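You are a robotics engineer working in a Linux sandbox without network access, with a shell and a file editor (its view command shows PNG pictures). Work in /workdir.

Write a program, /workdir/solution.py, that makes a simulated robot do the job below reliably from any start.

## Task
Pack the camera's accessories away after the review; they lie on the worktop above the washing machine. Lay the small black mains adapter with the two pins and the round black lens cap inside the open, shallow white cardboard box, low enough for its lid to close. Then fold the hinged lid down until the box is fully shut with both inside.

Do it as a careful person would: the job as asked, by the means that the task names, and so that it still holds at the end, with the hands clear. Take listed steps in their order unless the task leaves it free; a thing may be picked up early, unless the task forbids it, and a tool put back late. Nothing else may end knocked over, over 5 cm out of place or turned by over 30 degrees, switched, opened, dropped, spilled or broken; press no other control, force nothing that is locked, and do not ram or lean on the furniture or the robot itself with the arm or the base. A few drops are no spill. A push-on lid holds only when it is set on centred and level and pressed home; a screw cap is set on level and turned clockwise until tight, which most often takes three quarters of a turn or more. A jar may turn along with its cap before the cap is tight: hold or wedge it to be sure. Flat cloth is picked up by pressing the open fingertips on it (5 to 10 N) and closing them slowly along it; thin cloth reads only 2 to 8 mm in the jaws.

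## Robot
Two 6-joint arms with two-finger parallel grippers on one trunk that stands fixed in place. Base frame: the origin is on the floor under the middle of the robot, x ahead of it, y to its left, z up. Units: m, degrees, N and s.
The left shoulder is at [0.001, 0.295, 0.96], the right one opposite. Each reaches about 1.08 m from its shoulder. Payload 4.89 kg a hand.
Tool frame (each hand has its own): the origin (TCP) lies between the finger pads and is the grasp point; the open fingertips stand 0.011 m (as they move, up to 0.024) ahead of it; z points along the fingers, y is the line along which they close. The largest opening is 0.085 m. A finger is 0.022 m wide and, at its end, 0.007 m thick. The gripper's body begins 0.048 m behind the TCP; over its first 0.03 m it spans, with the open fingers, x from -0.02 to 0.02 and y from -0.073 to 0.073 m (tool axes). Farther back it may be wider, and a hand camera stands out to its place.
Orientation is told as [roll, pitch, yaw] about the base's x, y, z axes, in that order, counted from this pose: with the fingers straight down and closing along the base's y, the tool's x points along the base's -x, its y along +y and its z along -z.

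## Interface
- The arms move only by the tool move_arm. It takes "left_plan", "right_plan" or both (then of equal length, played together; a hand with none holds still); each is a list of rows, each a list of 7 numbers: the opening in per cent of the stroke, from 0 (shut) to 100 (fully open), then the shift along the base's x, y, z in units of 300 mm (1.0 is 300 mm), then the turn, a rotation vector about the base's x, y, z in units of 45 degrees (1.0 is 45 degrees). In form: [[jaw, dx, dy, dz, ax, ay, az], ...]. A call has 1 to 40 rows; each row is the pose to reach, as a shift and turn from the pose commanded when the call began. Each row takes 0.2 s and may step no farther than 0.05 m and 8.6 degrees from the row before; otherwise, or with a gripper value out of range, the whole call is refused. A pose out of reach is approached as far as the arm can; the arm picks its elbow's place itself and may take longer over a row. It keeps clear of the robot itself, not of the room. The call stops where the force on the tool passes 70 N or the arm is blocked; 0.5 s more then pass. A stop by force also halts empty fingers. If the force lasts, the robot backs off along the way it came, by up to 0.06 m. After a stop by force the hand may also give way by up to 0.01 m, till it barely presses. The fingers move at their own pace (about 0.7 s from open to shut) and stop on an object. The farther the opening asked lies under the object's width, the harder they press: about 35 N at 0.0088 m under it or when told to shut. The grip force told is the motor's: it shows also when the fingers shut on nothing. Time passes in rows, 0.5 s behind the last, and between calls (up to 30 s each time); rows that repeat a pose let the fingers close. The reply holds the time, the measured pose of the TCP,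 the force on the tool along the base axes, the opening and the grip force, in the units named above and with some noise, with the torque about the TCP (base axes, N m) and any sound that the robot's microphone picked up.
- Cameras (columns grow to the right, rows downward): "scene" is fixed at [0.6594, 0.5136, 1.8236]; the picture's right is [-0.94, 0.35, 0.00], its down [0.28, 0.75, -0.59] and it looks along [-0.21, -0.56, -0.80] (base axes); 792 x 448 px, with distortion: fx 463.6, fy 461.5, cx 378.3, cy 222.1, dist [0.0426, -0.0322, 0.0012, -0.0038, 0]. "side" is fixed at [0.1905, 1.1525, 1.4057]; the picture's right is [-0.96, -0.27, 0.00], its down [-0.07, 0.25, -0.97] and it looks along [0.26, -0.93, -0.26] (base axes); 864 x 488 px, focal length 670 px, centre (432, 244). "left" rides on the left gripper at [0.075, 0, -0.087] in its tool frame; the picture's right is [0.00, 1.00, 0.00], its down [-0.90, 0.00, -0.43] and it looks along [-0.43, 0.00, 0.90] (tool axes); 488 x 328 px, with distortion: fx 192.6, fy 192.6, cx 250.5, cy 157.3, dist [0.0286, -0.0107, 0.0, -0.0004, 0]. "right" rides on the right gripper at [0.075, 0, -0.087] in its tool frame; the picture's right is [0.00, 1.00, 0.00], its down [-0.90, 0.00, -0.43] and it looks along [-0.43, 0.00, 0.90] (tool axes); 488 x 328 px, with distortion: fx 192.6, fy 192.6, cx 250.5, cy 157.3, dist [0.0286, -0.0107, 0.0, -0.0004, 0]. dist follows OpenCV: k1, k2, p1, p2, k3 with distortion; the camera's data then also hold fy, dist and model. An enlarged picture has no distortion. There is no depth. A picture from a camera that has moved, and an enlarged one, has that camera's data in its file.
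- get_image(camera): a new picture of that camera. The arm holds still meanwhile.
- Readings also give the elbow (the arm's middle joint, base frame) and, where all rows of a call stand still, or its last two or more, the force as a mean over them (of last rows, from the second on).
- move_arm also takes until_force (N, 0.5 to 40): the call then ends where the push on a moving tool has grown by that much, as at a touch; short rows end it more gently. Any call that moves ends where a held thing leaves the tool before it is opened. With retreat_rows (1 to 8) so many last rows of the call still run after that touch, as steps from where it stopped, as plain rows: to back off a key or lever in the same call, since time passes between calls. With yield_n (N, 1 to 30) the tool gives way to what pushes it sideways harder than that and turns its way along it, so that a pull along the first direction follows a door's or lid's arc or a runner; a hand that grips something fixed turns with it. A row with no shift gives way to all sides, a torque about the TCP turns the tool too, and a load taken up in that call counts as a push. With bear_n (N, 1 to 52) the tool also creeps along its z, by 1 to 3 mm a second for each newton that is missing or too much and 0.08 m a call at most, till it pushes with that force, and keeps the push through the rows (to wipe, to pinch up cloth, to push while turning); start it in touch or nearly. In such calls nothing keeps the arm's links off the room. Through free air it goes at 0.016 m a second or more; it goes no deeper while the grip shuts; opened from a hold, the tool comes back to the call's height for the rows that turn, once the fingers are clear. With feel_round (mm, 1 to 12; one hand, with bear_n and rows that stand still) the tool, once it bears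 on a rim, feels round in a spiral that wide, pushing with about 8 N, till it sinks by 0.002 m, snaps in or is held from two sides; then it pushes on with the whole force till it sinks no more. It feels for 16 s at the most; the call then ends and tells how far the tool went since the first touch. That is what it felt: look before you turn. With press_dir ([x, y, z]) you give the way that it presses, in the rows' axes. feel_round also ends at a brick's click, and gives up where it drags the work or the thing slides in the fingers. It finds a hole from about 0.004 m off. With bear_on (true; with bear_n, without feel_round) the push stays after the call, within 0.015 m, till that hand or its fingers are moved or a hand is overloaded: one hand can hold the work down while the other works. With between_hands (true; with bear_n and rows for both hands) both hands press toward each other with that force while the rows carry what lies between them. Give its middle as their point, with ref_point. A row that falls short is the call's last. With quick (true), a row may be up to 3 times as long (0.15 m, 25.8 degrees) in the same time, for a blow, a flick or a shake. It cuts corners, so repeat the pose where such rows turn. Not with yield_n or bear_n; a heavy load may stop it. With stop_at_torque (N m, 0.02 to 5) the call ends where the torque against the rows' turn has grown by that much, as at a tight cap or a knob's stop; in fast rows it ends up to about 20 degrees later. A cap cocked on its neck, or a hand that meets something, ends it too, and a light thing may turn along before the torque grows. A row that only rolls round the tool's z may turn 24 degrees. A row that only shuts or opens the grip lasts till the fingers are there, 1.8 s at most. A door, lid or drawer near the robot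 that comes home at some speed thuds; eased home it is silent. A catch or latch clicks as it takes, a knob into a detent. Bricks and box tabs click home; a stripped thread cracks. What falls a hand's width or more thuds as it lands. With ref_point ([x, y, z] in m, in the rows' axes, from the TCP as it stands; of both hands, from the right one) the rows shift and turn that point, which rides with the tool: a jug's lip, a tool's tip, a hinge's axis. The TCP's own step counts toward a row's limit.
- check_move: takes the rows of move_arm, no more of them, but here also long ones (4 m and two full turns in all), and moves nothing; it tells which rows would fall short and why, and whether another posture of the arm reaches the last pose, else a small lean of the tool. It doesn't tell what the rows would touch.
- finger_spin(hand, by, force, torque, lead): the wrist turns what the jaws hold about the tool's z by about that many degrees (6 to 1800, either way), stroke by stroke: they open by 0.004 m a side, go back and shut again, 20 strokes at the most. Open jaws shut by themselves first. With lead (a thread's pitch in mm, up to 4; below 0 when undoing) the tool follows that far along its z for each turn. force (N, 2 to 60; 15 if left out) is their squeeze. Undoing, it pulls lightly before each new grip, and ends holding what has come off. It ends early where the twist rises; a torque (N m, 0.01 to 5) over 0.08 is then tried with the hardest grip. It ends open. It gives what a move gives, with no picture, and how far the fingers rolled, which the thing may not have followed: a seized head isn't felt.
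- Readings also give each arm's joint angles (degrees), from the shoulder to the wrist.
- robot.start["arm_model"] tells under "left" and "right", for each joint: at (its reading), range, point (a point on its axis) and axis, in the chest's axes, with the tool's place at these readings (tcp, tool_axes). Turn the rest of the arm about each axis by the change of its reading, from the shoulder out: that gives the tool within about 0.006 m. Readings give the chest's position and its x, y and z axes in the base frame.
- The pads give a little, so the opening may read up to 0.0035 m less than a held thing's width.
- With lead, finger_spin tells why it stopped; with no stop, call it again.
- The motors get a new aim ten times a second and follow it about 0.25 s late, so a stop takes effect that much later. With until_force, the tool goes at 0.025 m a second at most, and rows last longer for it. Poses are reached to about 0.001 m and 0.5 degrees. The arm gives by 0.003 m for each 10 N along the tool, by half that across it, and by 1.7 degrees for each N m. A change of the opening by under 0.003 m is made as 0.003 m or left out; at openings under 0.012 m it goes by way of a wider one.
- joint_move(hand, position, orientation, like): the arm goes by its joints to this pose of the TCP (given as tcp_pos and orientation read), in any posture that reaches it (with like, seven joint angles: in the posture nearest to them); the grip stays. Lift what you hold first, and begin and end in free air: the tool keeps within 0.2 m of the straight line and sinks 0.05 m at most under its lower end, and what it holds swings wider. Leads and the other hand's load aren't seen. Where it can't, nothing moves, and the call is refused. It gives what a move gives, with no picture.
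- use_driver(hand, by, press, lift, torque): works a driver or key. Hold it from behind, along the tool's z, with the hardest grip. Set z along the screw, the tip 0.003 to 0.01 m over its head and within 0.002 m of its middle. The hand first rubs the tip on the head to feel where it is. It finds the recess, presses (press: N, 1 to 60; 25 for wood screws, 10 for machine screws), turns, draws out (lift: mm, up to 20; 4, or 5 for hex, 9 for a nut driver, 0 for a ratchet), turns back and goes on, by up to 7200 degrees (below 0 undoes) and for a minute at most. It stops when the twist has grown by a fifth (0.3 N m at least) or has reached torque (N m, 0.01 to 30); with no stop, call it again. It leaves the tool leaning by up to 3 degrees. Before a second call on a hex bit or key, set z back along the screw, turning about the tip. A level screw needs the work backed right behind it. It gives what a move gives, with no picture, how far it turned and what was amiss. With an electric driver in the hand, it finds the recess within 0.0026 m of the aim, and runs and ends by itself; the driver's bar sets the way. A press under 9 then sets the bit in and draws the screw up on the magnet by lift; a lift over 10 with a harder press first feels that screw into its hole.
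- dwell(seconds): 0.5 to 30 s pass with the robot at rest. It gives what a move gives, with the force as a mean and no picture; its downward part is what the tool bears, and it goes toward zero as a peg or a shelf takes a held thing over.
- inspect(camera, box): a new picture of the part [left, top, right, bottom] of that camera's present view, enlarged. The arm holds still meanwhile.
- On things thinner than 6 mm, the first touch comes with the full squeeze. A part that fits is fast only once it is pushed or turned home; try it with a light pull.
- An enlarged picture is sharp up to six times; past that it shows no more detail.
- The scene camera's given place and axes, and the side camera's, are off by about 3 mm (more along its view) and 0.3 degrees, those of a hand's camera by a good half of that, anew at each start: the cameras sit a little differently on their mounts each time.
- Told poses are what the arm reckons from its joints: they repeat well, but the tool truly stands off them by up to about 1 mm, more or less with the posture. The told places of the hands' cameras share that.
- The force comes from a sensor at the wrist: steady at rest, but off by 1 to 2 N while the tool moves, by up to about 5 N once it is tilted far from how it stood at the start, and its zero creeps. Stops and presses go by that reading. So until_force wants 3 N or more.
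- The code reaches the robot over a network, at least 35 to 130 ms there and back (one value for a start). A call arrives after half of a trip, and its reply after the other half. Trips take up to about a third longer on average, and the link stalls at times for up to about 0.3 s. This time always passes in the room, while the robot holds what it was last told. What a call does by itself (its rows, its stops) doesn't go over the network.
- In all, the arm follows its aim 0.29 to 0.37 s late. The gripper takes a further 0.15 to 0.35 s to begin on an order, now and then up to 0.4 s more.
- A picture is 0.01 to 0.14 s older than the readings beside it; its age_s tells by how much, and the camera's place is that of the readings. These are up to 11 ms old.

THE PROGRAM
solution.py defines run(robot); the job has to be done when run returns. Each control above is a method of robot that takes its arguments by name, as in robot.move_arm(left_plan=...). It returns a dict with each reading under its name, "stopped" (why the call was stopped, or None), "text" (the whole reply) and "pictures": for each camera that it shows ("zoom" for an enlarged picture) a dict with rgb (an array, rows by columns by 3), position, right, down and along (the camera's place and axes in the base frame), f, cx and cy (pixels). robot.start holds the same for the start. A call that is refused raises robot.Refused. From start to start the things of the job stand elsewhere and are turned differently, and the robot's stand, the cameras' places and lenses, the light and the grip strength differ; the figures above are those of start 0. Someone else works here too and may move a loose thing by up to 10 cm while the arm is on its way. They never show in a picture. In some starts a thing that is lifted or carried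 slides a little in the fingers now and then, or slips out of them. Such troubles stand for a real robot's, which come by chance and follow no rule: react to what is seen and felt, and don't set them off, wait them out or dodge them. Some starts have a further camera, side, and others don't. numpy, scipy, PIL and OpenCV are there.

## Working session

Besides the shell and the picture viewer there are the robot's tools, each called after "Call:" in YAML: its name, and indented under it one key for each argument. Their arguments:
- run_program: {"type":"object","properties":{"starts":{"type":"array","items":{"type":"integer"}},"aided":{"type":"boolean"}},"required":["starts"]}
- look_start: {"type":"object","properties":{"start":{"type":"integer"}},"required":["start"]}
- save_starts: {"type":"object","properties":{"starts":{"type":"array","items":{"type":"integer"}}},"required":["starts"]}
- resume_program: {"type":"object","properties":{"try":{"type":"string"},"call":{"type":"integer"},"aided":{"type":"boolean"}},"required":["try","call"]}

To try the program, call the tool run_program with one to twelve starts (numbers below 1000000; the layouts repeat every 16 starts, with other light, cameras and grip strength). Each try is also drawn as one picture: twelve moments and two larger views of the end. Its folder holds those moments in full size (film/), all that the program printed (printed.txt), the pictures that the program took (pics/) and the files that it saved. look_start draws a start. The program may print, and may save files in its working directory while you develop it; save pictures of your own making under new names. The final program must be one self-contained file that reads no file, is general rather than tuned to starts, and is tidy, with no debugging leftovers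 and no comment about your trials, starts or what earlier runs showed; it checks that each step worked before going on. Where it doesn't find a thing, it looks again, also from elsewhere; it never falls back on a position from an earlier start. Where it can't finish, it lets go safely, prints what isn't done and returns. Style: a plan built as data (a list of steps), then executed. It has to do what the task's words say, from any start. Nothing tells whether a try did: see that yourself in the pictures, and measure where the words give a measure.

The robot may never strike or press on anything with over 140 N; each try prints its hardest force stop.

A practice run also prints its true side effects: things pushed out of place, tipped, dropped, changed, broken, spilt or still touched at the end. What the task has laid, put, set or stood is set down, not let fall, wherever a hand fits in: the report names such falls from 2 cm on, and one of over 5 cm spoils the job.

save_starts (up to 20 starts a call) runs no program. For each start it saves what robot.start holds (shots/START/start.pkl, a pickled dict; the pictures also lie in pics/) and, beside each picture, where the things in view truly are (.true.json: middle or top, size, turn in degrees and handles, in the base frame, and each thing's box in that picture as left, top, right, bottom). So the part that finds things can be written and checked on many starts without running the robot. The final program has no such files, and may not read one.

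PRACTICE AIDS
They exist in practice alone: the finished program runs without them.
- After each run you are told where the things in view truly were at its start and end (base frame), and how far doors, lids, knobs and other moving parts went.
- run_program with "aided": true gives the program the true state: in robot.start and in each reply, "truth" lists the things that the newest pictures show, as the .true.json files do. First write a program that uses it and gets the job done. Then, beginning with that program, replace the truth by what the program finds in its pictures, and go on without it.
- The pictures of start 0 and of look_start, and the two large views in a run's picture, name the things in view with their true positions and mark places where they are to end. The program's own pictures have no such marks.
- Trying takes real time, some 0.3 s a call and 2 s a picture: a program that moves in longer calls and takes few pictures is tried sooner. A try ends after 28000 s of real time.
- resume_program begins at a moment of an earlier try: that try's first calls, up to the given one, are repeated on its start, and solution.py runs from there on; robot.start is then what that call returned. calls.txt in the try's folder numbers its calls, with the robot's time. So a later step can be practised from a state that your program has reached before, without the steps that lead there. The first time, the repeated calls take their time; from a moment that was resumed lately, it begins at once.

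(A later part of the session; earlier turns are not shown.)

Call:
run_program:
  starts: [6,13,17,22,29,33,38,45]
  aided: true

```text
start 6: the program ran to its end; ended at 273 s after 183 calls; force stops 0; side effects: none; picture: runs/015_start6/film.png
truly, at the start (base frame, m): mains adapter middle [0.781, 0.335, 0.912], turned -174.0 degrees; camera box inside top [0.65, -0.11, 0.903], turned -90.0 degrees; lens cap middle [0.77, 0.26, 0.905], turned -90.0 degrees; camera box lid middle [0.75, -0.111, 1.026], turned to 98.0 degrees (shut 0.0, open 150.0); camera box middle [0.65, -0.11, 0.918], turned -90.0 degrees; guide leaflet middle [0.65, -0.055, 0.904], its own corners [[0.598, -0.023, 0.904], [0.602, -0.093, 0.904], [0.702, -0.087, 0.904], [0.698, -0.018, 0.904]], 100% lying open; latte mug middle [0.621, 0.093, 0.964], turned 166.0 degrees; right heat dial middle [0.85, -0.162, 1.192], turned to 0.0 degrees (shut 0.0, open 300.0); fryer timer dial middle [0.856, -0.054, 1.192], turned to 0.0 degrees (shut 0.0, open 300.0)
truly, at the end (base frame, m): mains adapter middle [0.827, 0.335, 0.912], turned -179.0 degrees; camera box inside top [0.65, -0.11, 0.903], turned -90.0 degrees; lens cap middle [0.835, 0.335, 0.928], turned -90.0 degrees; camera box lid middle [0.75, -0.111, 1.026], turned to 98.0 degrees (shut 0.0, open 150.0); bottle cap middle [0.95, 0.178, 1.122], turned -70.0 degrees; drink bottle middle [0.95, 0.178, 1.018], turned -70.0 degrees; cereal bowl middle [0.99, 0.345, 0.934], turned -90.0 degrees; tumbler middle [0.67, 0.325, 0.946], turned -90.0 degrees; tea mug middle [0.691, 0.148, 0.954], turned 167.0 degrees; left heat dial middle [0.862, 0.054, 1.192], turned to 0.0 degrees (shut 0.0, open 300.0);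 latte mug middle [0.621, 0.093, 0.964], turned 166.0 degrees; left fryer drawer middle [0.878, 0.009, 0.992], slid to 0.0 (shut 0.0, open 0.2); soap drawer middle [0.593, 0.254, 0.791], slid to 0.0 (shut 0.0, open 0.19); tap spout middle [0.997, 0.68, 1.172], turned to 0.0 degrees (shut 0.0, open 60.0); fridge wall switch middle [1.153, 0.39, 1.304], turned to 10.0 degrees (shut -10.0, open 10.0); fryer timer dial middle [0.856, -0.054, 1.192], turned to 0.0 degrees (shut 0.0, open 300.0)
truly, parts that move: camera box lid turns from 0 (shut) to 150 (open) degrees: 98 at the start, 98 to 98 on the way, 98 at the end; right heat dial turns from 0 (shut) to 300 (open) degrees: 0 at the start, 0 to 0 on the way, 0 at the end; fryer timer dial turns from 0 (shut) to 300 (open) degrees: 0 at the start, 0 to 0 on the way, 0 at the end; left heat dial turns from 0 (shut) to 300 (open) degrees: 0 at the start, 0 to 0 on the way, 0 at the end; left fryer drawer slides from 0 (shut) to 200 (open) mm: 0 at the start, 0 to 0 on the way, 0 at the end; soap drawer slides from 0 (shut) to 190 (open) mm: 0 at the start, 0 to 0 on the way, 0 at the end; tap spout turns from 0 (shut) to 60 (open) degrees: 0 at the start, 0 to 0 on the way, 0 at the end; fridge wall switch turns from -10 (shut) to 10 (open) degrees: 10 at the start, 10 to 10 on the way, 10 at the end
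adapter 0/-1 -0/-0 -1/-1
cap -0/0 0/1 0/-0 0/-0 -0/0 -0/0 0/0

start 13: the program ran to its end; ended at 410 s after 277 calls; force stops 0; side effects: none; picture: runs/015_start13/film.png
truly, at the start (base frame, m): mains adapter middle [0.779, 0.313, 0.912], turned 157.0 degrees; camera box inside top [0.65, -0.16, 0.903], turned -90.0 degrees; lens cap middle [0.77, 0.21, 0.905], turned -90.0 degrees; camera box lid middle [0.75, -0.161, 1.026], turned to 98.0 degrees (shut 0.0, open 150.0); camera box middle [0.65, -0.16, 0.918], turned -90.0 degrees; latte mug middle [0.621, 0.043, 0.964], turned 166.0 degrees; guide leaflet middle [0.65, -0.105, 0.904], its own corners [[0.598, -0.073, 0.904], [0.602, -0.143, 0.904], [0.702, -0.137, 0.904], [0.698, -0.068, 0.904]], 100% lying open; right heat dial middle [0.85, -0.212, 1.192], turned to 0.0 degrees (shut 0.0, open 300.0); fryer timer dial middle [0.856, -0.104, 1.192], turned to 0.0 degrees (shut 0.0, open 300.0)
truly, at the end (base frame, m): mains adapter middle [0.757, 0.321, 0.912], turned -179.0 degrees; camera box inside top [0.65, -0.16, 0.903], turned -90.0 degrees; lens cap middle [0.835, 0.285, 0.905], turned -94.0 degrees; camera box lid middle [0.75, -0.161, 1.026], turned to 98.0 degrees (shut 0.0, open 150.0); bottle cap middle [0.95, 0.128, 1.122], turned -70.0 degrees; drink bottle middle [0.95, 0.128, 1.018], turned -70.0 degrees; cereal bowl middle [0.99, 0.295, 0.934], turned -90.0 degrees; tumbler middle [0.67, 0.275, 0.946], turned -90.0 degrees; tea mug middle [0.691, 0.098, 0.954], turned 167.0 degrees; left heat dial middle [0.862, 0.004, 1.192], turned to 0.0 degrees (shut 0.0, open 300.0); latte mug middle [0.621, 0.043, 0.964], turned 166.0 degrees; left fryer drawer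 middle [0.878, -0.041, 0.992], slid to 0.0 (shut 0.0, open 0.2); soap drawer middle [0.593, 0.204, 0.791], slid to 0.0 (shut 0.0, open 0.19); cold tap middle [1.075, 0.566, 0.973], turned to 0.0 degrees (shut 0.0, open 85.0); tap spout middle [0.997, 0.63, 1.172], turned to 0.0 degrees (shut 0.0, open 60.0); fridge wall switch middle [1.153, 0.34, 1.304], turned to 10.0 degrees (shut -10.0, open 10.0)
truly, parts that move: camera box lid turns from 0 (shut) to 150 (open) degrees: 98 at the start, 98 to 98 on the way, 98 at the end; right heat dial turns from 0 (shut) to 300 (open) degrees: 0 at the start, 0 to 0 on the way, 0 at the end; fryer timer dial turns from 0 (shut) to 300 (open) degrees: 0 at the start, 0 to 0 on the way, 0 at the end; left heat dial turns from 0 (shut) to 300 (open) degrees: 0 at the start, 0 to 0 on the way, 0 at the end; soap drawer slides from 0 (shut) to 190 (open) mm: 0 at the start, 0 to 0 on the way, 0 at the end; left fryer drawer slides from 0 (shut) to 200 (open) mm: 0 at the start, 0 to 0 on the way, 0 at the end; tap spout turns from 0 (shut) to 60 (open) degrees: 0 at the start, 0 to 0 on the way, 0 at the end; cold tap turns from 0 (shut) to 85 (open) degrees: 0 at the start, 0 to 0 on the way, 0 at the end
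adapter -0/0 -0/-0
cap 1/0 -0/-0 -0/0 -0/1 0/-0 1/1 -0/0

start 17: the program ran to its end; ended at 268 s after 183 calls; force stops 0; side effects: none; picture: runs/015_start17/film.png
truly, at the start (base frame, m): mains adapter middle [0.76, 0.367, 0.912], turned -38.0 degrees; camera box inside top [0.65, -0.11, 0.903], turned -90.0 degrees; lens cap middle [0.77, 0.26, 0.905], turned -90.0 degrees; camera box lid middle [0.75, -0.111, 1.026], turned to 98.0 degrees (shut 0.0, open 150.0); latte mug middle [0.621, 0.093, 0.964], turned 166.0 degrees
truly, at the end (base frame, m): mains adapter middle [0.844, 0.335, 0.912], turned 0.0 degrees; camera box inside top [0.65, -0.11, 0.903], turned -90.0 degrees; lens cap middle [0.835, 0.335, 0.928], turned -90.0 degrees; camera box lid middle [0.75, -0.111, 1.026], turned to 98.0 degrees (shut 0.0, open 150.0); bottle cap middle [0.95, 0.178, 1.122], turned -70.0 degrees; drink bottle middle [0.95, 0.178, 1.018], turned -70.0 degrees; cereal bowl middle [0.99, 0.345, 0.934], turned -90.0 degrees; tumbler middle [0.663, 0.322, 0.946], turned -92.0 degrees; tea mug middle [0.691, 0.148, 0.954], turned 167.0 degrees; left heat dial middle [0.862, 0.054, 1.192], turned to 0.0 degrees (shut 0.0, open 300.0); latte mug middle [0.621, 0.093, 0.964], turned 166.0 degrees; left fryer drawer middle [0.878, 0.009, 0.992], slid to 0.0 (shut 0.0, open 0.2); soap drawer middle [0.593, 0.254, 0.791], slid to 0.0 (shut 0.0, open 0.19); cold tap middle [1.075, 0.616, 0.973], turned to 0.0 degrees (shut 0.0, open 85.0); tap spout middle [0.997, 0.68, 1.172], turned to 0.0 degrees (shut 0.0, open 60.0); fridge wall switch middle [1.153, 0.39, 1.304], turned to 10.0 degrees (shut -10.0, open 10.0)
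truly, parts that move: camera box lid turns from 0 (shut) to 150 (open) degrees: 98 at the start, 98 to 98 on the way, 98 at the end; soap drawer slides from 0 (shut) to 190 (open) mm: 0 at the start, 0 to 0 on the way, 0 at the end; left heat dial turns from 0 (shut) to 300 (open) degrees: 0 at the start, 0 to 0 on the way, 0 at the end; left fryer drawer slides from 0 (shut) to 200 (open) mm: 0 at the start, 0 to 0 on the way, 0 at the end; tap spout turns from 0 (shut) to 60 (open) degrees: 0 at the start, 0 to 0 on the way, 0 at the end; cold tap turns from 0 (shut) to 85 (open) degrees: 0 at the start, 0 to 0 on the way, 0 at the end; fridge wall switch turns from -10 (shut) to 10 (open) degrees: 10 at the start, 10 to 10 on the way, 10 at the end; fryer timer dial turns from 0 (shut) to 300 (open) degrees: 0 at the start, 0 to 0 on the way, 0 at the end
adapter 0/0 -1/-1 -1/-1
cap 0/-0 0/1 0/1 0/0 0/0 0/0 0/1

start 22: the program ran to its end; ended at 271 s after 183 calls; force stops 0; side effects: none; picture: runs/015_start22/film.png
truly, at the start (base frame, m): mains adapter middle [0.781, 0.335, 0.912], turned -174.0 degrees; camera box inside top [0.65, -0.11, 0.903], turned -90.0 degrees; lens cap middle [0.77, 0.26, 0.905], turned -90.0 degrees; camera box lid middle [0.75, -0.111, 1.026], turned to 98.0 degrees (shut 0.0, open 150.0); camera box middle [0.65, -0.11, 0.918], turned -90.0 degrees; guide leaflet middle [0.65, -0.055, 0.904], its own corners [[0.598, -0.023, 0.904], [0.602, -0.093, 0.904], [0.702, -0.087, 0.904], [0.698, -0.018, 0.904]], 100% lying open; right heat dial middle [0.85, -0.162, 1.192], turned to 0.0 degrees (shut 0.0, open 300.0); latte mug middle [0.621, 0.093, 0.964], turned 166.0 degrees; fryer timer dial middle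 [0.856, -0.054, 1.192], turned to 0.0 degrees (shut 0.0, open 300.0)
truly, at the end (base frame, m): mains adapter middle [0.827, 0.335, 0.912], turned 180.0 degrees; camera box inside top [0.65, -0.11, 0.903], turned -90.0 degrees; lens cap middle [0.834, 0.335, 0.928], turned -89.0 degrees; camera box lid middle [0.75, -0.111, 1.026], turned to 98.0 degrees (shut 0.0, open 150.0); bottle cap middle [0.95, 0.178, 1.122], turned -70.0 degrees; drink bottle middle [0.95, 0.178, 1.018], turned -70.0 degrees; cereal bowl middle [0.99, 0.345, 0.934], turned -90.0 degrees; tumbler middle [0.67, 0.325, 0.946], turned -90.0 degrees; tea mug middle [0.691, 0.148, 0.954], turned 167.0 degrees; left heat dial middle [0.862, 0.054, 1.192], turned to 0.0 degrees (shut 0.0, open 300.0); latte mug middle [0.621, 0.093, 0.964], turned 166.0 degrees; left fryer drawer middle [0.878, 0.009, 0.992], slid to 0.0 (shut 0.0, open 0.2); soap drawer middle [0.593, 0.254, 0.791], slid to 0.0 (shut 0.0, open 0.19); cold tap middle [1.075, 0.616, 0.973], turned to 0.0 degrees (shut 0.0, open 85.0); tap spout middle [0.997, 0.68, 1.172], turned to 0.0 degrees (shut 0.0, open 60.0); fridge wall switch middle [1.153, 0.39, 1.304], turned to 10.0 degrees (shut -10.0, open 10.0)
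truly, parts that move: camera box lid turns from 0 (shut) to 150 (open) degrees: 98 at the start, 98 to 98 on the way, 98 at the end; right heat dial turns from 0 (shut) to 300 (open) degrees: 0 at the start, 0 to 0 on the way, 0 at the end; fryer timer dial turns from 0 (shut) to 300 (open) degrees: 0 at the start, 0 to 0 on the way, 0 at the end; left heat dial turns from 0 (shut) to 300 (open) degrees: 0 at the start, 0 to 0 on the way, 0 at the end; left fryer drawer slides from 0 (shut) to 200 (open) mm: 0 at the start, 0 to 0 on the way, 0 at the end; soap drawer slides from 0 (shut) to 190 (open) mm: 0 at the start, 0 to 0 on the way, 0 at the end; cold tap turns from 0 (shut) to 85 (open) degrees: 0 at the start, 0 to 0 on the way, 0 at the end; tap spout turns from 0 (shut) to 60 (open) degrees: 0 at the start, 0 to 0 on the way, 0 at the end
adapter 0/-0 -0/1 -1/-0
cap -0/0 0/1 0/1 -1/-1 0/1 0/1 0/1

start 29: the program ran to its end; ended at 263 s after 183 calls; force stops 0; side effects: none; picture: runs/015_start29/film.png
truly, at the start (base frame, m): mains adapter middle [0.779, 0.313, 0.912], turned 158.0 degrees; camera box inside top [0.65, -0.16, 0.903], turned -90.0 degrees; lens cap middle [0.77, 0.21, 0.905], turned -90.0 degrees; camera box lid middle [0.75, -0.16, 1.026], turned to 98.0 degrees (shut 0.0, open 150.0); latte mug middle [0.621, 0.043, 0.964], turned 166.0 degrees; tumbler middle [0.67, 0.275, 0.946], turned -90.0 degrees; tea mug middle [0.691, 0.098, 0.954], turned 167.0 degrees
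truly, at the end (base frame, m): mains adapter middle [0.825, 0.285, 0.912], turned 180.0 degrees; camera box inside top [0.65, -0.16, 0.903], turned -90.0 degrees; lens cap middle [0.835, 0.285, 0.928], turned -91.0 degrees; camera box lid middle [0.75, -0.16, 1.026], turned to 98.0 degrees (shut 0.0, open 150.0); bottle cap middle [0.95, 0.128, 1.122], turned -70.0 degrees; drink bottle middle [0.95, 0.128, 1.018], turned -70.0 degrees; cereal bowl middle [0.99, 0.295, 0.934], turned -90.0 degrees; tumbler middle [0.67, 0.275, 0.946], turned -90.0 degrees; tea mug middle [0.691, 0.098, 0.954], turned 167.0 degrees; left heat dial middle [0.862, 0.004, 1.192], turned to 0.0 degrees (shut 0.0, open 300.0); latte mug middle [0.621, 0.043, 0.964], turned 166.0 degrees; left fryer drawer middle [0.878, -0.041, 0.992], slid to 0.0 (shut 0.0, open 0.2); soap drawer middle [0.592, 0.204, 0.791], slid to 0.0 (shut 0.0, open 0.19); cold tap middle [1.075, 0.566, 0.973], turned to 0.0 degrees (shut 0.0, open 85.0); tap spout middle [0.997, 0.63, 1.172], turned to 0.0 degrees (shut 0.0, open 60.0); fridge wall switch middle [1.153, 0.34, 1.304], turned to 10.0 degrees (shut -10.0, open 10.0)
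truly, parts that move: camera box lid turns from 0 (shut) to 150 (open) degrees: 98 at the start, 98 to 98 on the way, 98 at the end; left heat dial turns from 0 (shut) to 300 (open) degrees: 0 at the start, 0 to 0 on the way, 0 at the end; soap drawer slides from 0 (shut) to 190 (open) mm: 0 at the start, 0 to 0 on the way, 0 at the end; left fryer drawer slides from 0 (shut) to 200 (open) mm: 0 at the start, 0 to 0 on the way, 0 at the end; tap spout turns from 0 (shut) to 60 (open) degrees: 0 at the start, 0 to 0 on the way, 0 at the end; fridge wall switch turns from -10 (shut) to 10 (open) degrees: 10 at the start, 10 to 10 on the way, 10 at the end; fryer timer dial turns from 0 (shut) to 300 (open) degrees: 0 at the start, 0 to 0 on the way, 0 at the end; cold tap turns from 0 (shut) to 85 (open) degrees: 0 at the start, 0 to 0 on the way, 0 at the end
adapter -1/0 0/-0 -1/0
cap 1/0 0/0 -0/-0 0/-0 0/1 -1/-1 -0/1

start 33: the program ran to its end; ended at 271 s after 183 calls; force stops 0; side effects: none; picture: runs/015_start33/film.png
truly, at the start (base frame, m): mains adapter middle [0.76, 0.367, 0.912], turned -38.0 degrees; camera box inside top [0.65, -0.11, 0.903], turned -90.0 degrees; lens cap middle [0.77, 0.26, 0.905], turned -90.0 degrees; camera box lid middle [0.75, -0.11, 1.026], turned to 98.0 degrees (shut 0.0, open 150.0); latte mug middle [0.621, 0.093, 0.964], turned 166.0 degrees; tea mug middle [0.691, 0.148, 0.954], turned 167.0 degrees; tumbler middle [0.67, 0.325, 0.946], turned -90.0 degrees; left heat dial middle [0.862, 0.054, 1.192], turned to 0.0 degrees (shut 0.0, open 300.0)
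truly, at the end (base frame, m): mains adapter middle [0.844, 0.335, 0.912], turned 0.0 degrees; camera box inside top [0.65, -0.11, 0.903], turned -90.0 degrees; lens cap middle [0.835, 0.335, 0.928], turned -91.0 degrees; camera box lid middle [0.75, -0.11, 1.026], turned to 98.0 degrees (shut 0.0, open 150.0); bottle cap middle [0.95, 0.178, 1.122], turned -70.0 degrees; drink bottle middle [0.95, 0.178, 1.018], turned -70.0 degrees; cereal bowl middle [0.99, 0.345, 0.934], turned -90.0 degrees; tumbler middle [0.664, 0.324, 0.946], turned -90.0 degrees; tea mug middle [0.691, 0.148, 0.954], turned 167.0 degrees; left heat dial middle [0.862, 0.054, 1.192], turned to 0.0 degrees (shut 0.0, open 300.0); latte mug middle [0.621, 0.093, 0.964], turned 166.0 degrees; left fryer drawer middle [0.878, 0.009, 0.992], slid to 0.0 (shut 0.0, open 0.2); soap drawer middle [0.592, 0.254, 0.791], slid to 0.0 (shut 0.0, open 0.19); tap spout middle [0.997, 0.68, 1.172], turned to 0.0 degrees (shut 0.0, open 60.0); fryer timer dial middle [0.856, -0.054, 1.192], turned to 0.0 degrees (shut 0.0, open 300.0); air fryer middle [0.973, -0.06, 1.069], turned -93.0 degrees
truly, parts that move: camera box lid turns from 0 (shut) to 150 (open) degrees: 98 at the start, 98 to 98 on the way, 98 at the end; left heat dial turns from 0 (shut) to 300 (open) degrees: 0 at the start, 0 to 0 on the way, 0 at the end; soap drawer slides from 0 (shut) to 190 (open) mm: 0 at the start, 0 to 0 on the way, 0 at the end; left fryer drawer slides from 0 (shut) to 200 (open) mm: 0 at the start, 0 to 0 on the way, 0 at the end; tap spout turns from 0 (shut) to 60 (open) degrees: 0 at the start, 0 to 0 on the way, 0 at the end; cold tap turns from 0 (shut) to 85 (open) degrees: 0 at the start, 0 to 0 on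 the way, 0 at the end; fryer timer dial turns from 0 (shut) to 300 (open) degrees: 0 at the start, 0 to 0 on the way, 0 at the end
adapter -0/-0 0/0 -0/-1
cap 0/1 -0/1 1/1 -0/0 0/0 0/0 0/-0

start 38: the program ran to its end; ended at 265 s after 183 calls; force stops 0; side effects: none; picture: runs/015_start38/film.png
truly, at the start (base frame, m): mains adapter middle [0.781, 0.335, 0.912], turned -174.0 degrees; camera box inside top [0.65, -0.11, 0.903], turned -90.0 degrees; lens cap middle [0.77, 0.26, 0.905], turned -90.0 degrees; camera box lid middle [0.75, -0.111, 1.026], turned to 98.0 degrees (shut 0.0, open 150.0); latte mug middle [0.621, 0.093, 0.964], turned 166.0 degrees; tea mug middle [0.691, 0.148, 0.954], turned 167.0 degrees; tumbler middle [0.67, 0.325, 0.946], turned -90.0 degrees; camera box middle [0.65, -0.11, 0.918], turned -90.0 degrees; right heat dial middle [0.85, -0.162, 1.192], turned to 0.0 degrees (shut 0.0, open 300.0); guide leaflet middle [0.65, -0.055, 0.904], its own corners [[0.598, -0.023, 0.904], [0.602, -0.093, 0.904], [0.702, -0.087, 0.904], [0.698, -0.018, 0.904]], 100% lying open
truly, at the end (base frame, m): mains adapter middle [0.827, 0.336, 0.912], turned -180.0 degrees; camera box inside top [0.65, -0.11, 0.903], turned -90.0 degrees; lens cap middle [0.835, 0.336, 0.928], turned -99.0 degrees; camera box lid middle [0.75, -0.111, 1.026], turned to 98.0 degrees (shut 0.0, open 150.0); bottle cap middle [0.95, 0.178, 1.122], turned -70.0 degrees; drink bottle middle [0.95, 0.178, 1.018], turned -70.0 degrees; cereal bowl middle [0.99, 0.345, 0.934], turned -90.0 degrees; tumbler middle [0.67, 0.325, 0.946], turned -90.0 degrees; tea mug middle [0.691, 0.148, 0.954], turned 167.0 degrees; left heat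 dial middle [0.862, 0.054, 1.192], turned to 0.0 degrees (shut 0.0, open 300.0); latte mug middle [0.621, 0.093, 0.964], turned 166.0 degrees; left fryer drawer middle [0.878, 0.009, 0.992], slid to 0.0 (shut 0.0, open 0.2); soap drawer middle [0.593, 0.254, 0.791], slid to 0.0 (shut 0.0, open 0.19); cold tap middle [1.075, 0.616, 0.973], turned to 0.0 degrees (shut 0.0, open 85.0); tap spout middle [0.997, 0.68, 1.172], turned to 0.0 degrees (shut 0.0, open 60.0); fridge wall switch middle [1.153, 0.39, 1.304], turned to 10.0 degrees (shut -10.0, open 10.0)
truly, parts that move: camera box lid turns from 0 (shut) to 150 (open) degrees: 98 at the start, 98 to 98 on the way, 98 at the end; right heat dial turns from 0 (shut) to 300 (open) degrees: 0 at the start, 0 to 0 on the way, 0 at the end; left heat dial turns from 0 (shut) to 300 (open) degrees: 0 at the start, 0 to 0 on the way, 0 at the end; left fryer drawer slides from 0 (shut) to 200 (open) mm: 0 at the start, 0 to 0 on the way, 0 at the end; soap drawer slides from 0 (shut) to 190 (open) mm: 0 at the start, 0 to 0 on the way, 0 at the end; cold tap turns from 0 (shut) to 85 (open) degrees: 0 at the start, 0 to 0 on the way, 0 at the end; tap spout turns from 0 (shut) to 60 (open) degrees: 0 at the start, 0 to 0 on the way, 0 at the end; fryer timer dial turns from 0 (shut) to 300 (open) degrees: 0 at the start, 0 to 0 on the way, 0 at the end
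adapter -0/-3 5/5 -0/0
cap -1/4 0/0 0/11 0/4 -1/2 0/0 0/6

start 45: the program ran to its end; ended at 261 s after 183 calls; force stops 0; side effects: none; picture: runs/015_start45/film.png
truly, at the start (base frame, m): mains adapter middle [0.779, 0.313, 0.912], turned 158.0 degrees; camera box inside top [0.65, -0.16, 0.903], turned -90.0 degrees; lens cap middle [0.77, 0.21, 0.905], turned -90.0 degrees; camera box lid middle [0.75, -0.16, 1.026], turned to 98.0 degrees (shut 0.0, open 150.0)
truly, at the end (base frame, m): mains adapter middle [0.827, 0.284, 0.912], turned 180.0 degrees; camera box inside top [0.65, -0.16, 0.903], turned -90.0 degrees; lens cap middle [0.836, 0.285, 0.928], turned -89.0 degrees; camera box lid middle [0.75, -0.16, 1.026], turned to 98.0 degrees (shut 0.0, open 150.0); bottle cap middle [0.95, 0.128, 1.122], turned -70.0 degrees; drink bottle middle [0.95, 0.128, 1.018], turned -70.0 degrees; cereal bowl middle [0.99, 0.295, 0.934], turned -90.0 degrees; tumbler middle [0.67, 0.275, 0.946], turned -90.0 degrees; tea mug middle [0.691, 0.098, 0.954], turned 167.0 degrees; left heat dial middle [0.862, 0.004, 1.192], turned to 0.0 degrees (shut 0.0, open 300.0); latte mug middle [0.621, 0.043, 0.964], turned 166.0 degrees; left fryer drawer middle [0.878, -0.041, 0.992], slid to 0.0 (shut 0.0, open 0.2); soap drawer middle [0.592, 0.204, 0.791], slid to 0.0 (shut 0.0, open 0.19); cold tap middle [1.075, 0.566, 0.973], turned to 0.0 degrees (shut 0.0, open 85.0); tap spout middle [0.997, 0.63, 1.172], turned to 0.0 degrees (shut 0.0, open 60.0); fridge wall switch middle [1.153, 0.34, 1.304], turned to 10.0 degrees (shut -10.0, open 10.0)
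truly, parts that move: camera box lid turns from 0 (shut) to 150 (open) degrees: 98 at the start, 98 to 98 on the way, 98 at the end; left heat dial turns from 0 (shut) to 300 (open) degrees: 0 at the start, 0 to 0 on the way, 0 at the end; soap drawer slides from 0 (shut) to 190 (open) mm: 0 at the start, 0 to 0 on the way, 0 at the end; left fryer drawer slides from 0 (shut) to 200 (open) mm: 0 at the start, 0 to 0 on the way, 0 at the end; tap spout turns from 0 (shut) to 60 (open) degrees: 0 at the start, 0 to 0 on the way, 0 at the end; cold tap turns from 0 (shut) to 85 (open) degrees: 0 at the start, 0 to 0 on the way, 0 at the end; fridge wall switch turns from -10 (shut) to 10 (open) degrees: 10 at the start, 10 to 10 on the way, 10 at the end; hot button slides from 0 (shut) to 2 (open) mm: -0 at the start, -0 to -0 on the way, -0 at the end
adapter -0/0 -0/0 0/-0
cap -1/-1 1/1 1/0 -0/0 -0/-0 0/1 -1/0
```

```bash
cd /workdir; ls; ls src dev; wc -l src/*.py dev/*.py; cat src/a_head.py
```

```text
dev
m1.png
m2.png
m3.png
m4.png
montage.py
pics
runs
shots
solution.py
src
start0
dev:
aided.py
aided_full_v1.py
aided_full_v2.py
base.py
collect.py
core.py
deep.py
grip_overlay.py
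lib.py
ortho.py
showviews.py
sweep.py
t_box.py
t_box2.py
t_close.py
t_close2.py
t_cloud.py
t_find.py
t_gap.py
t_look.py
t_plan.py
t_prof.py
t_sweep.py
t_sweep2.py

src:
a_head.py
b_see.py
c_plan.py
  179 src/a_head.py
  128 src/b_see.py
  146 src/c_plan.py
   95 dev/aided.py
  248 dev/aided_full_v1.py
  250 dev/aided_full_v2.py
   29 dev/base.py
   24 dev/collect.py
  123 dev/core.py
   61 dev/deep.py
   20 dev/grip_overlay.py
   13 dev/lib.py
    8 dev/ortho.py
   17 dev/showviews.py
   48 dev/sweep.py
   14 dev/t_box.py
   17 dev/t_box2.py
   13 dev/t_close.py
   12 dev/t_close2.py
   14 dev/t_cloud.py
   13 dev/t_find.py
   29 dev/t_gap.py
   14 dev/t_look.py
   44 dev/t_plan.py
   29 dev/t_prof.py
   25 dev/t_sweep.py
   54 dev/t_sweep2.py
 1667 total
"""Pack a mains adapter and a lens cap into an open box and fold its lid shut.

Both hand cameras survey the worktop, and the edges in their pictures are triangulated into a
height map. The left hand carries each thing close above the worktop, round whatever stands in
the way, so that a slip is only a short fall. The right hand eases the lid down.

Lengths are in metres, angles in degrees, places in the robot's base frame.
"""
from dataclasses import dataclass
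from itertools import product

import cv2
import numpy as np
from scipy import ndimage, sparse
from scipy.sparse.csgraph import dijkstra
from scipy.spatial import cKDTree
from scipy.spatial.transform import Rotation

WORKTOP = 0.90
WORK_AREA = ((0.44, 1.04), (-0.42, 0.52))

BOX_HALF = np.array([0.088, 0.102])  # from the middle to the hinge side, and along the hinge
BOX_WALL = 0.003
BOX_FLOOR = 0.003
BOX_RIM = 0.037
HINGE_HEIGHT = 0.039
LID_LENGTH = 0.176

STROKE = 0.085
CAMERA_ON_TOOL = np.array([0.075, 0.0, -0.087])
WRIST_BEHIND_TCP = 0.242
FINGERS_DOWN = np.diag([-1.0, 1.0, -1.0])
UP = np.array([0.0, 0.0, 1.0])


class Trouble(Exception):
    """A step could not be completed."""


# ---------------------------------------------------------------- shapes

def turn(axis, degrees):
    return Rotation.from_euler(axis, degrees, degrees=True).as_matrix()


def attitude(yaw=0.0, lean=0.0):
    """Tool axes: fingers down, the wrist leant to the camera's side, then turned about the vertical."""
    return turn("z", yaw) @ turn("y", -lean) @ FINGERS_DOWN


def block(x, y, z, spacing=0.004):
    """Points on the surface of a cuboid with these three ranges."""
    ticks = [np.linspace(lo, hi, int(np.ceil(abs(hi - lo) / spacing)) + 1) for lo, hi in (x, y, z)]
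    grid = np.stack(np.meshgrid(*ticks, indexing="ij"), -1)
    skin = np.ones(grid.shape[:3], bool)
    skin[1:-1, 1:-1, 1:-1] = False
    return grid[skin]


def contour(half_x, half_y, corner, height, middle=(0.0, 0.0)):
    """Points round a level rounded rectangle, and their outward normals."""
    angle = np.radians(np.arange(0.5, 360, 1.0))
    ring = np.sign([np.cos(angle), np.sin(angle)]).T * [half_x - corner, half_y - corner]
    ring = ring + corner * np.c_[np.cos(angle), np.sin(angle)]
    ring = np.vstack([ring, ring[:1]])
    run = np.r_[0, np.cumsum(np.linalg.norm(np.diff(ring, axis=0), axis=1))]
    even = np.linspace(0, run[-1], int(run[-1] / 0.001), endpoint=False)
    points = np.stack([np.interp(even, run, ring[:, axis]) for axis in (0, 1)], -1)
    normals = (np.roll(points, -1, 0) - np.roll(points, 1, 0)) @ [[0, -1], [1, 0]]
    normals /= np.linalg.norm(normals, axis=1, keepdims=True)
    return np.c_[points + middle, np.full(len(points), height)], normals


def pattern(*strokes):
    """How a thing looks from above: contours, each weighted by how it brightens outward."""
    points = np.vstack([ring for (ring, _), _ in strokes])
    slopes = np.vstack([weight * normals for (_, normals), weight in strokes])
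    return points, slopes / np.linalg.norm(slopes, axis=1).sum()


@dataclass(frozen=True, eq=False)
class Thing:
    """A thing to pack, in its own frame: the origin is under the part that the fingers hold."""
    name: str
    width: float
    height: float
    is_round: bool
    surface: np.ndarray
    on_worktop: tuple
    in_box: tuple


@dataclass(frozen=True)
class Place:
    """Where something stands on the worktop, and how well the pictures bear that out."""
    x: float
    y: float
    yaw: float
    score: float = 0.0

    @property
    def foot(self):
        return np.array([self.x, self.y, WORKTOP])

    def to_base(self, points):
        return np.asarray(points) @ turn("z", self.yaw).T + self.foot

    def to_own(self, points):
        return (np.asarray(points) - self.foot) @ turn("z", self.yaw)


ADAPTER = Thing(
    name="mains adapter", width=0.036, height=0.024, is_round=False,
    surface=np.vstack([block((-0.022, 0.022), (-0.018, 0.018), (0.0, 0.024)),
                       block((0.022, 0.04), (-0.012, 0.012), (0.01, 0.014))]),
    on_worktop=pattern((contour(0.0195, 0.0165, 0.004, 0.022), -0.7),
                       (contour(0.0225, 0.0195, 0.005, 0.012), 0.7),
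                       (contour(0.011, 0.003, 0.002, 0.024), -1.0),
                       (contour(0.009, 0.0018, 0.0018, 0.012, (0.03, 0.0095)), -1.5),
                       (contour(0.009, 0.0018, 0.0018, 0.012, (0.03, -0.0095)), -1.5),
                       (contour(0.029, 0.026, 0.01, 0.0), 0.3)),
    in_box=pattern((contour(0.0215, 0.018, 0.003, 0.025), 1.0),
                   (contour(0.0215, 0.018, 0.003, 0.005), 1.0)))

CAP = Thing(
    name="lens cap", width=0.059, height=0.009, is_round=True,
    surface=np.vstack([contour(radius, radius, radius, height)[0][::3]
                       for radius in (0.01, 0.02, 0.0295) for height in (0.0, 0.009)]),
    on_worktop=pattern((contour(0.0315, 0.0315, 0.0315, 0.001), 1.0),
                       (contour(0.0285, 0.0285, 0.0285, 0.005), -0.6),
                       (contour(0.0255, 0.0255, 0.0255, 0.01), 0.6)),
    in_box=pattern((contour(0.0295, 0.0295, 0.0295, 0.008), 1.0)))


def rim_pattern():
    """The white walls, lighter than the dark worktop and than the shade behind the front wall."""
    def facing(axis, signs, offset, height):
        points, normals = contour(*(BOX_HALF + offset), 0.001, height)
        chosen = np.isin(np.rint(normals[:, axis]), signs)
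        return points[chosen], normals[chosen]

    return pattern((facing(0, [-1], -BOX_WALL, BOX_RIM), 1.0), (facing(0, [-1], 0.0, 0.0), -0.7),
                   (facing(1, [-1, 1], 0.002, BOX_RIM), -1.0))


def lid_edge(angle):
    """The middle of the lid's free edge in the box's frame."""
    angle = np.radians(angle)
    return np.array([BOX_HALF[0] - LID_LENGTH * np.cos(angle), 0.0, HINGE_HEIGHT + LID_LENGTH * np.sin(angle)])


def box_surface(lid_angle):
    """Points on the walls and the lid in the box's frame."""
    walls = [contour(*(BOX_HALF - inset), 0.001, BOX_RIM)[0] for inset in (0.0, BOX_WALL)]
    spine = np.linspace([BOX_HALF[0], 0.0, HINGE_HEIGHT], lid_edge(lid_angle), 60)
    lid = spine[:, None] + block((-0.002, 0.002), (-BOX_HALF[1], BOX_HALF[1]), (0.0, 0.0))
    return np.vstack(walls + [lid.reshape(-1, 3)])


def tip_length(opening):
    """How far the fingertips stand ahead of the TCP; the linkage lengthens as it shuts."""
    return np.sqrt(0.0571 ** 2 - (opening / 2 - 0.0054) ** 2) - 0.0325


def gripper_surface(opening):
    """Points on the fingers, their links, the body, the camera and the wrist in the tool frame."""
    half, tip = opening / 2, tip_length(opening)
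    link = block((-0.014, 0.014), (-0.012, 0.0), (-0.093, tip - 0.042), 0.006)
    link[:, 1] += np.interp(link[:, 2], [-0.085, tip - 0.042], [0.07, half + 0.033])
    finger = np.vstack([block((-0.011, 0.011), (half, half + 0.007), (tip - 0.04, tip)),
                        block((-0.008, 0.008), (half + 0.007, half + 0.014), (tip - 0.04, tip - 0.006), 0.007),
                        block((-0.02, 0.02), (half, half + 0.014), (tip - 0.055, tip - 0.04), 0.007),
                        link])
    wrist = [contour(0.04, 0.04, 0.04, z)[0][::10] for z in np.arange(-0.095, -0.3, -0.012)]
    return np.vstack([finger, finger * [1, -1, 1], *wrist,
                      block((-0.02, 0.02), (-0.043, 0.043), (-0.095, -0.048), 0.01),
                      block((0.04, 0.098), (-0.016, 0.016), (-0.118, -0.081), 0.008),
                      block((-0.056, -0.02), (-0.016, 0.016), (-0.122, -0.078), 0.008)])
```

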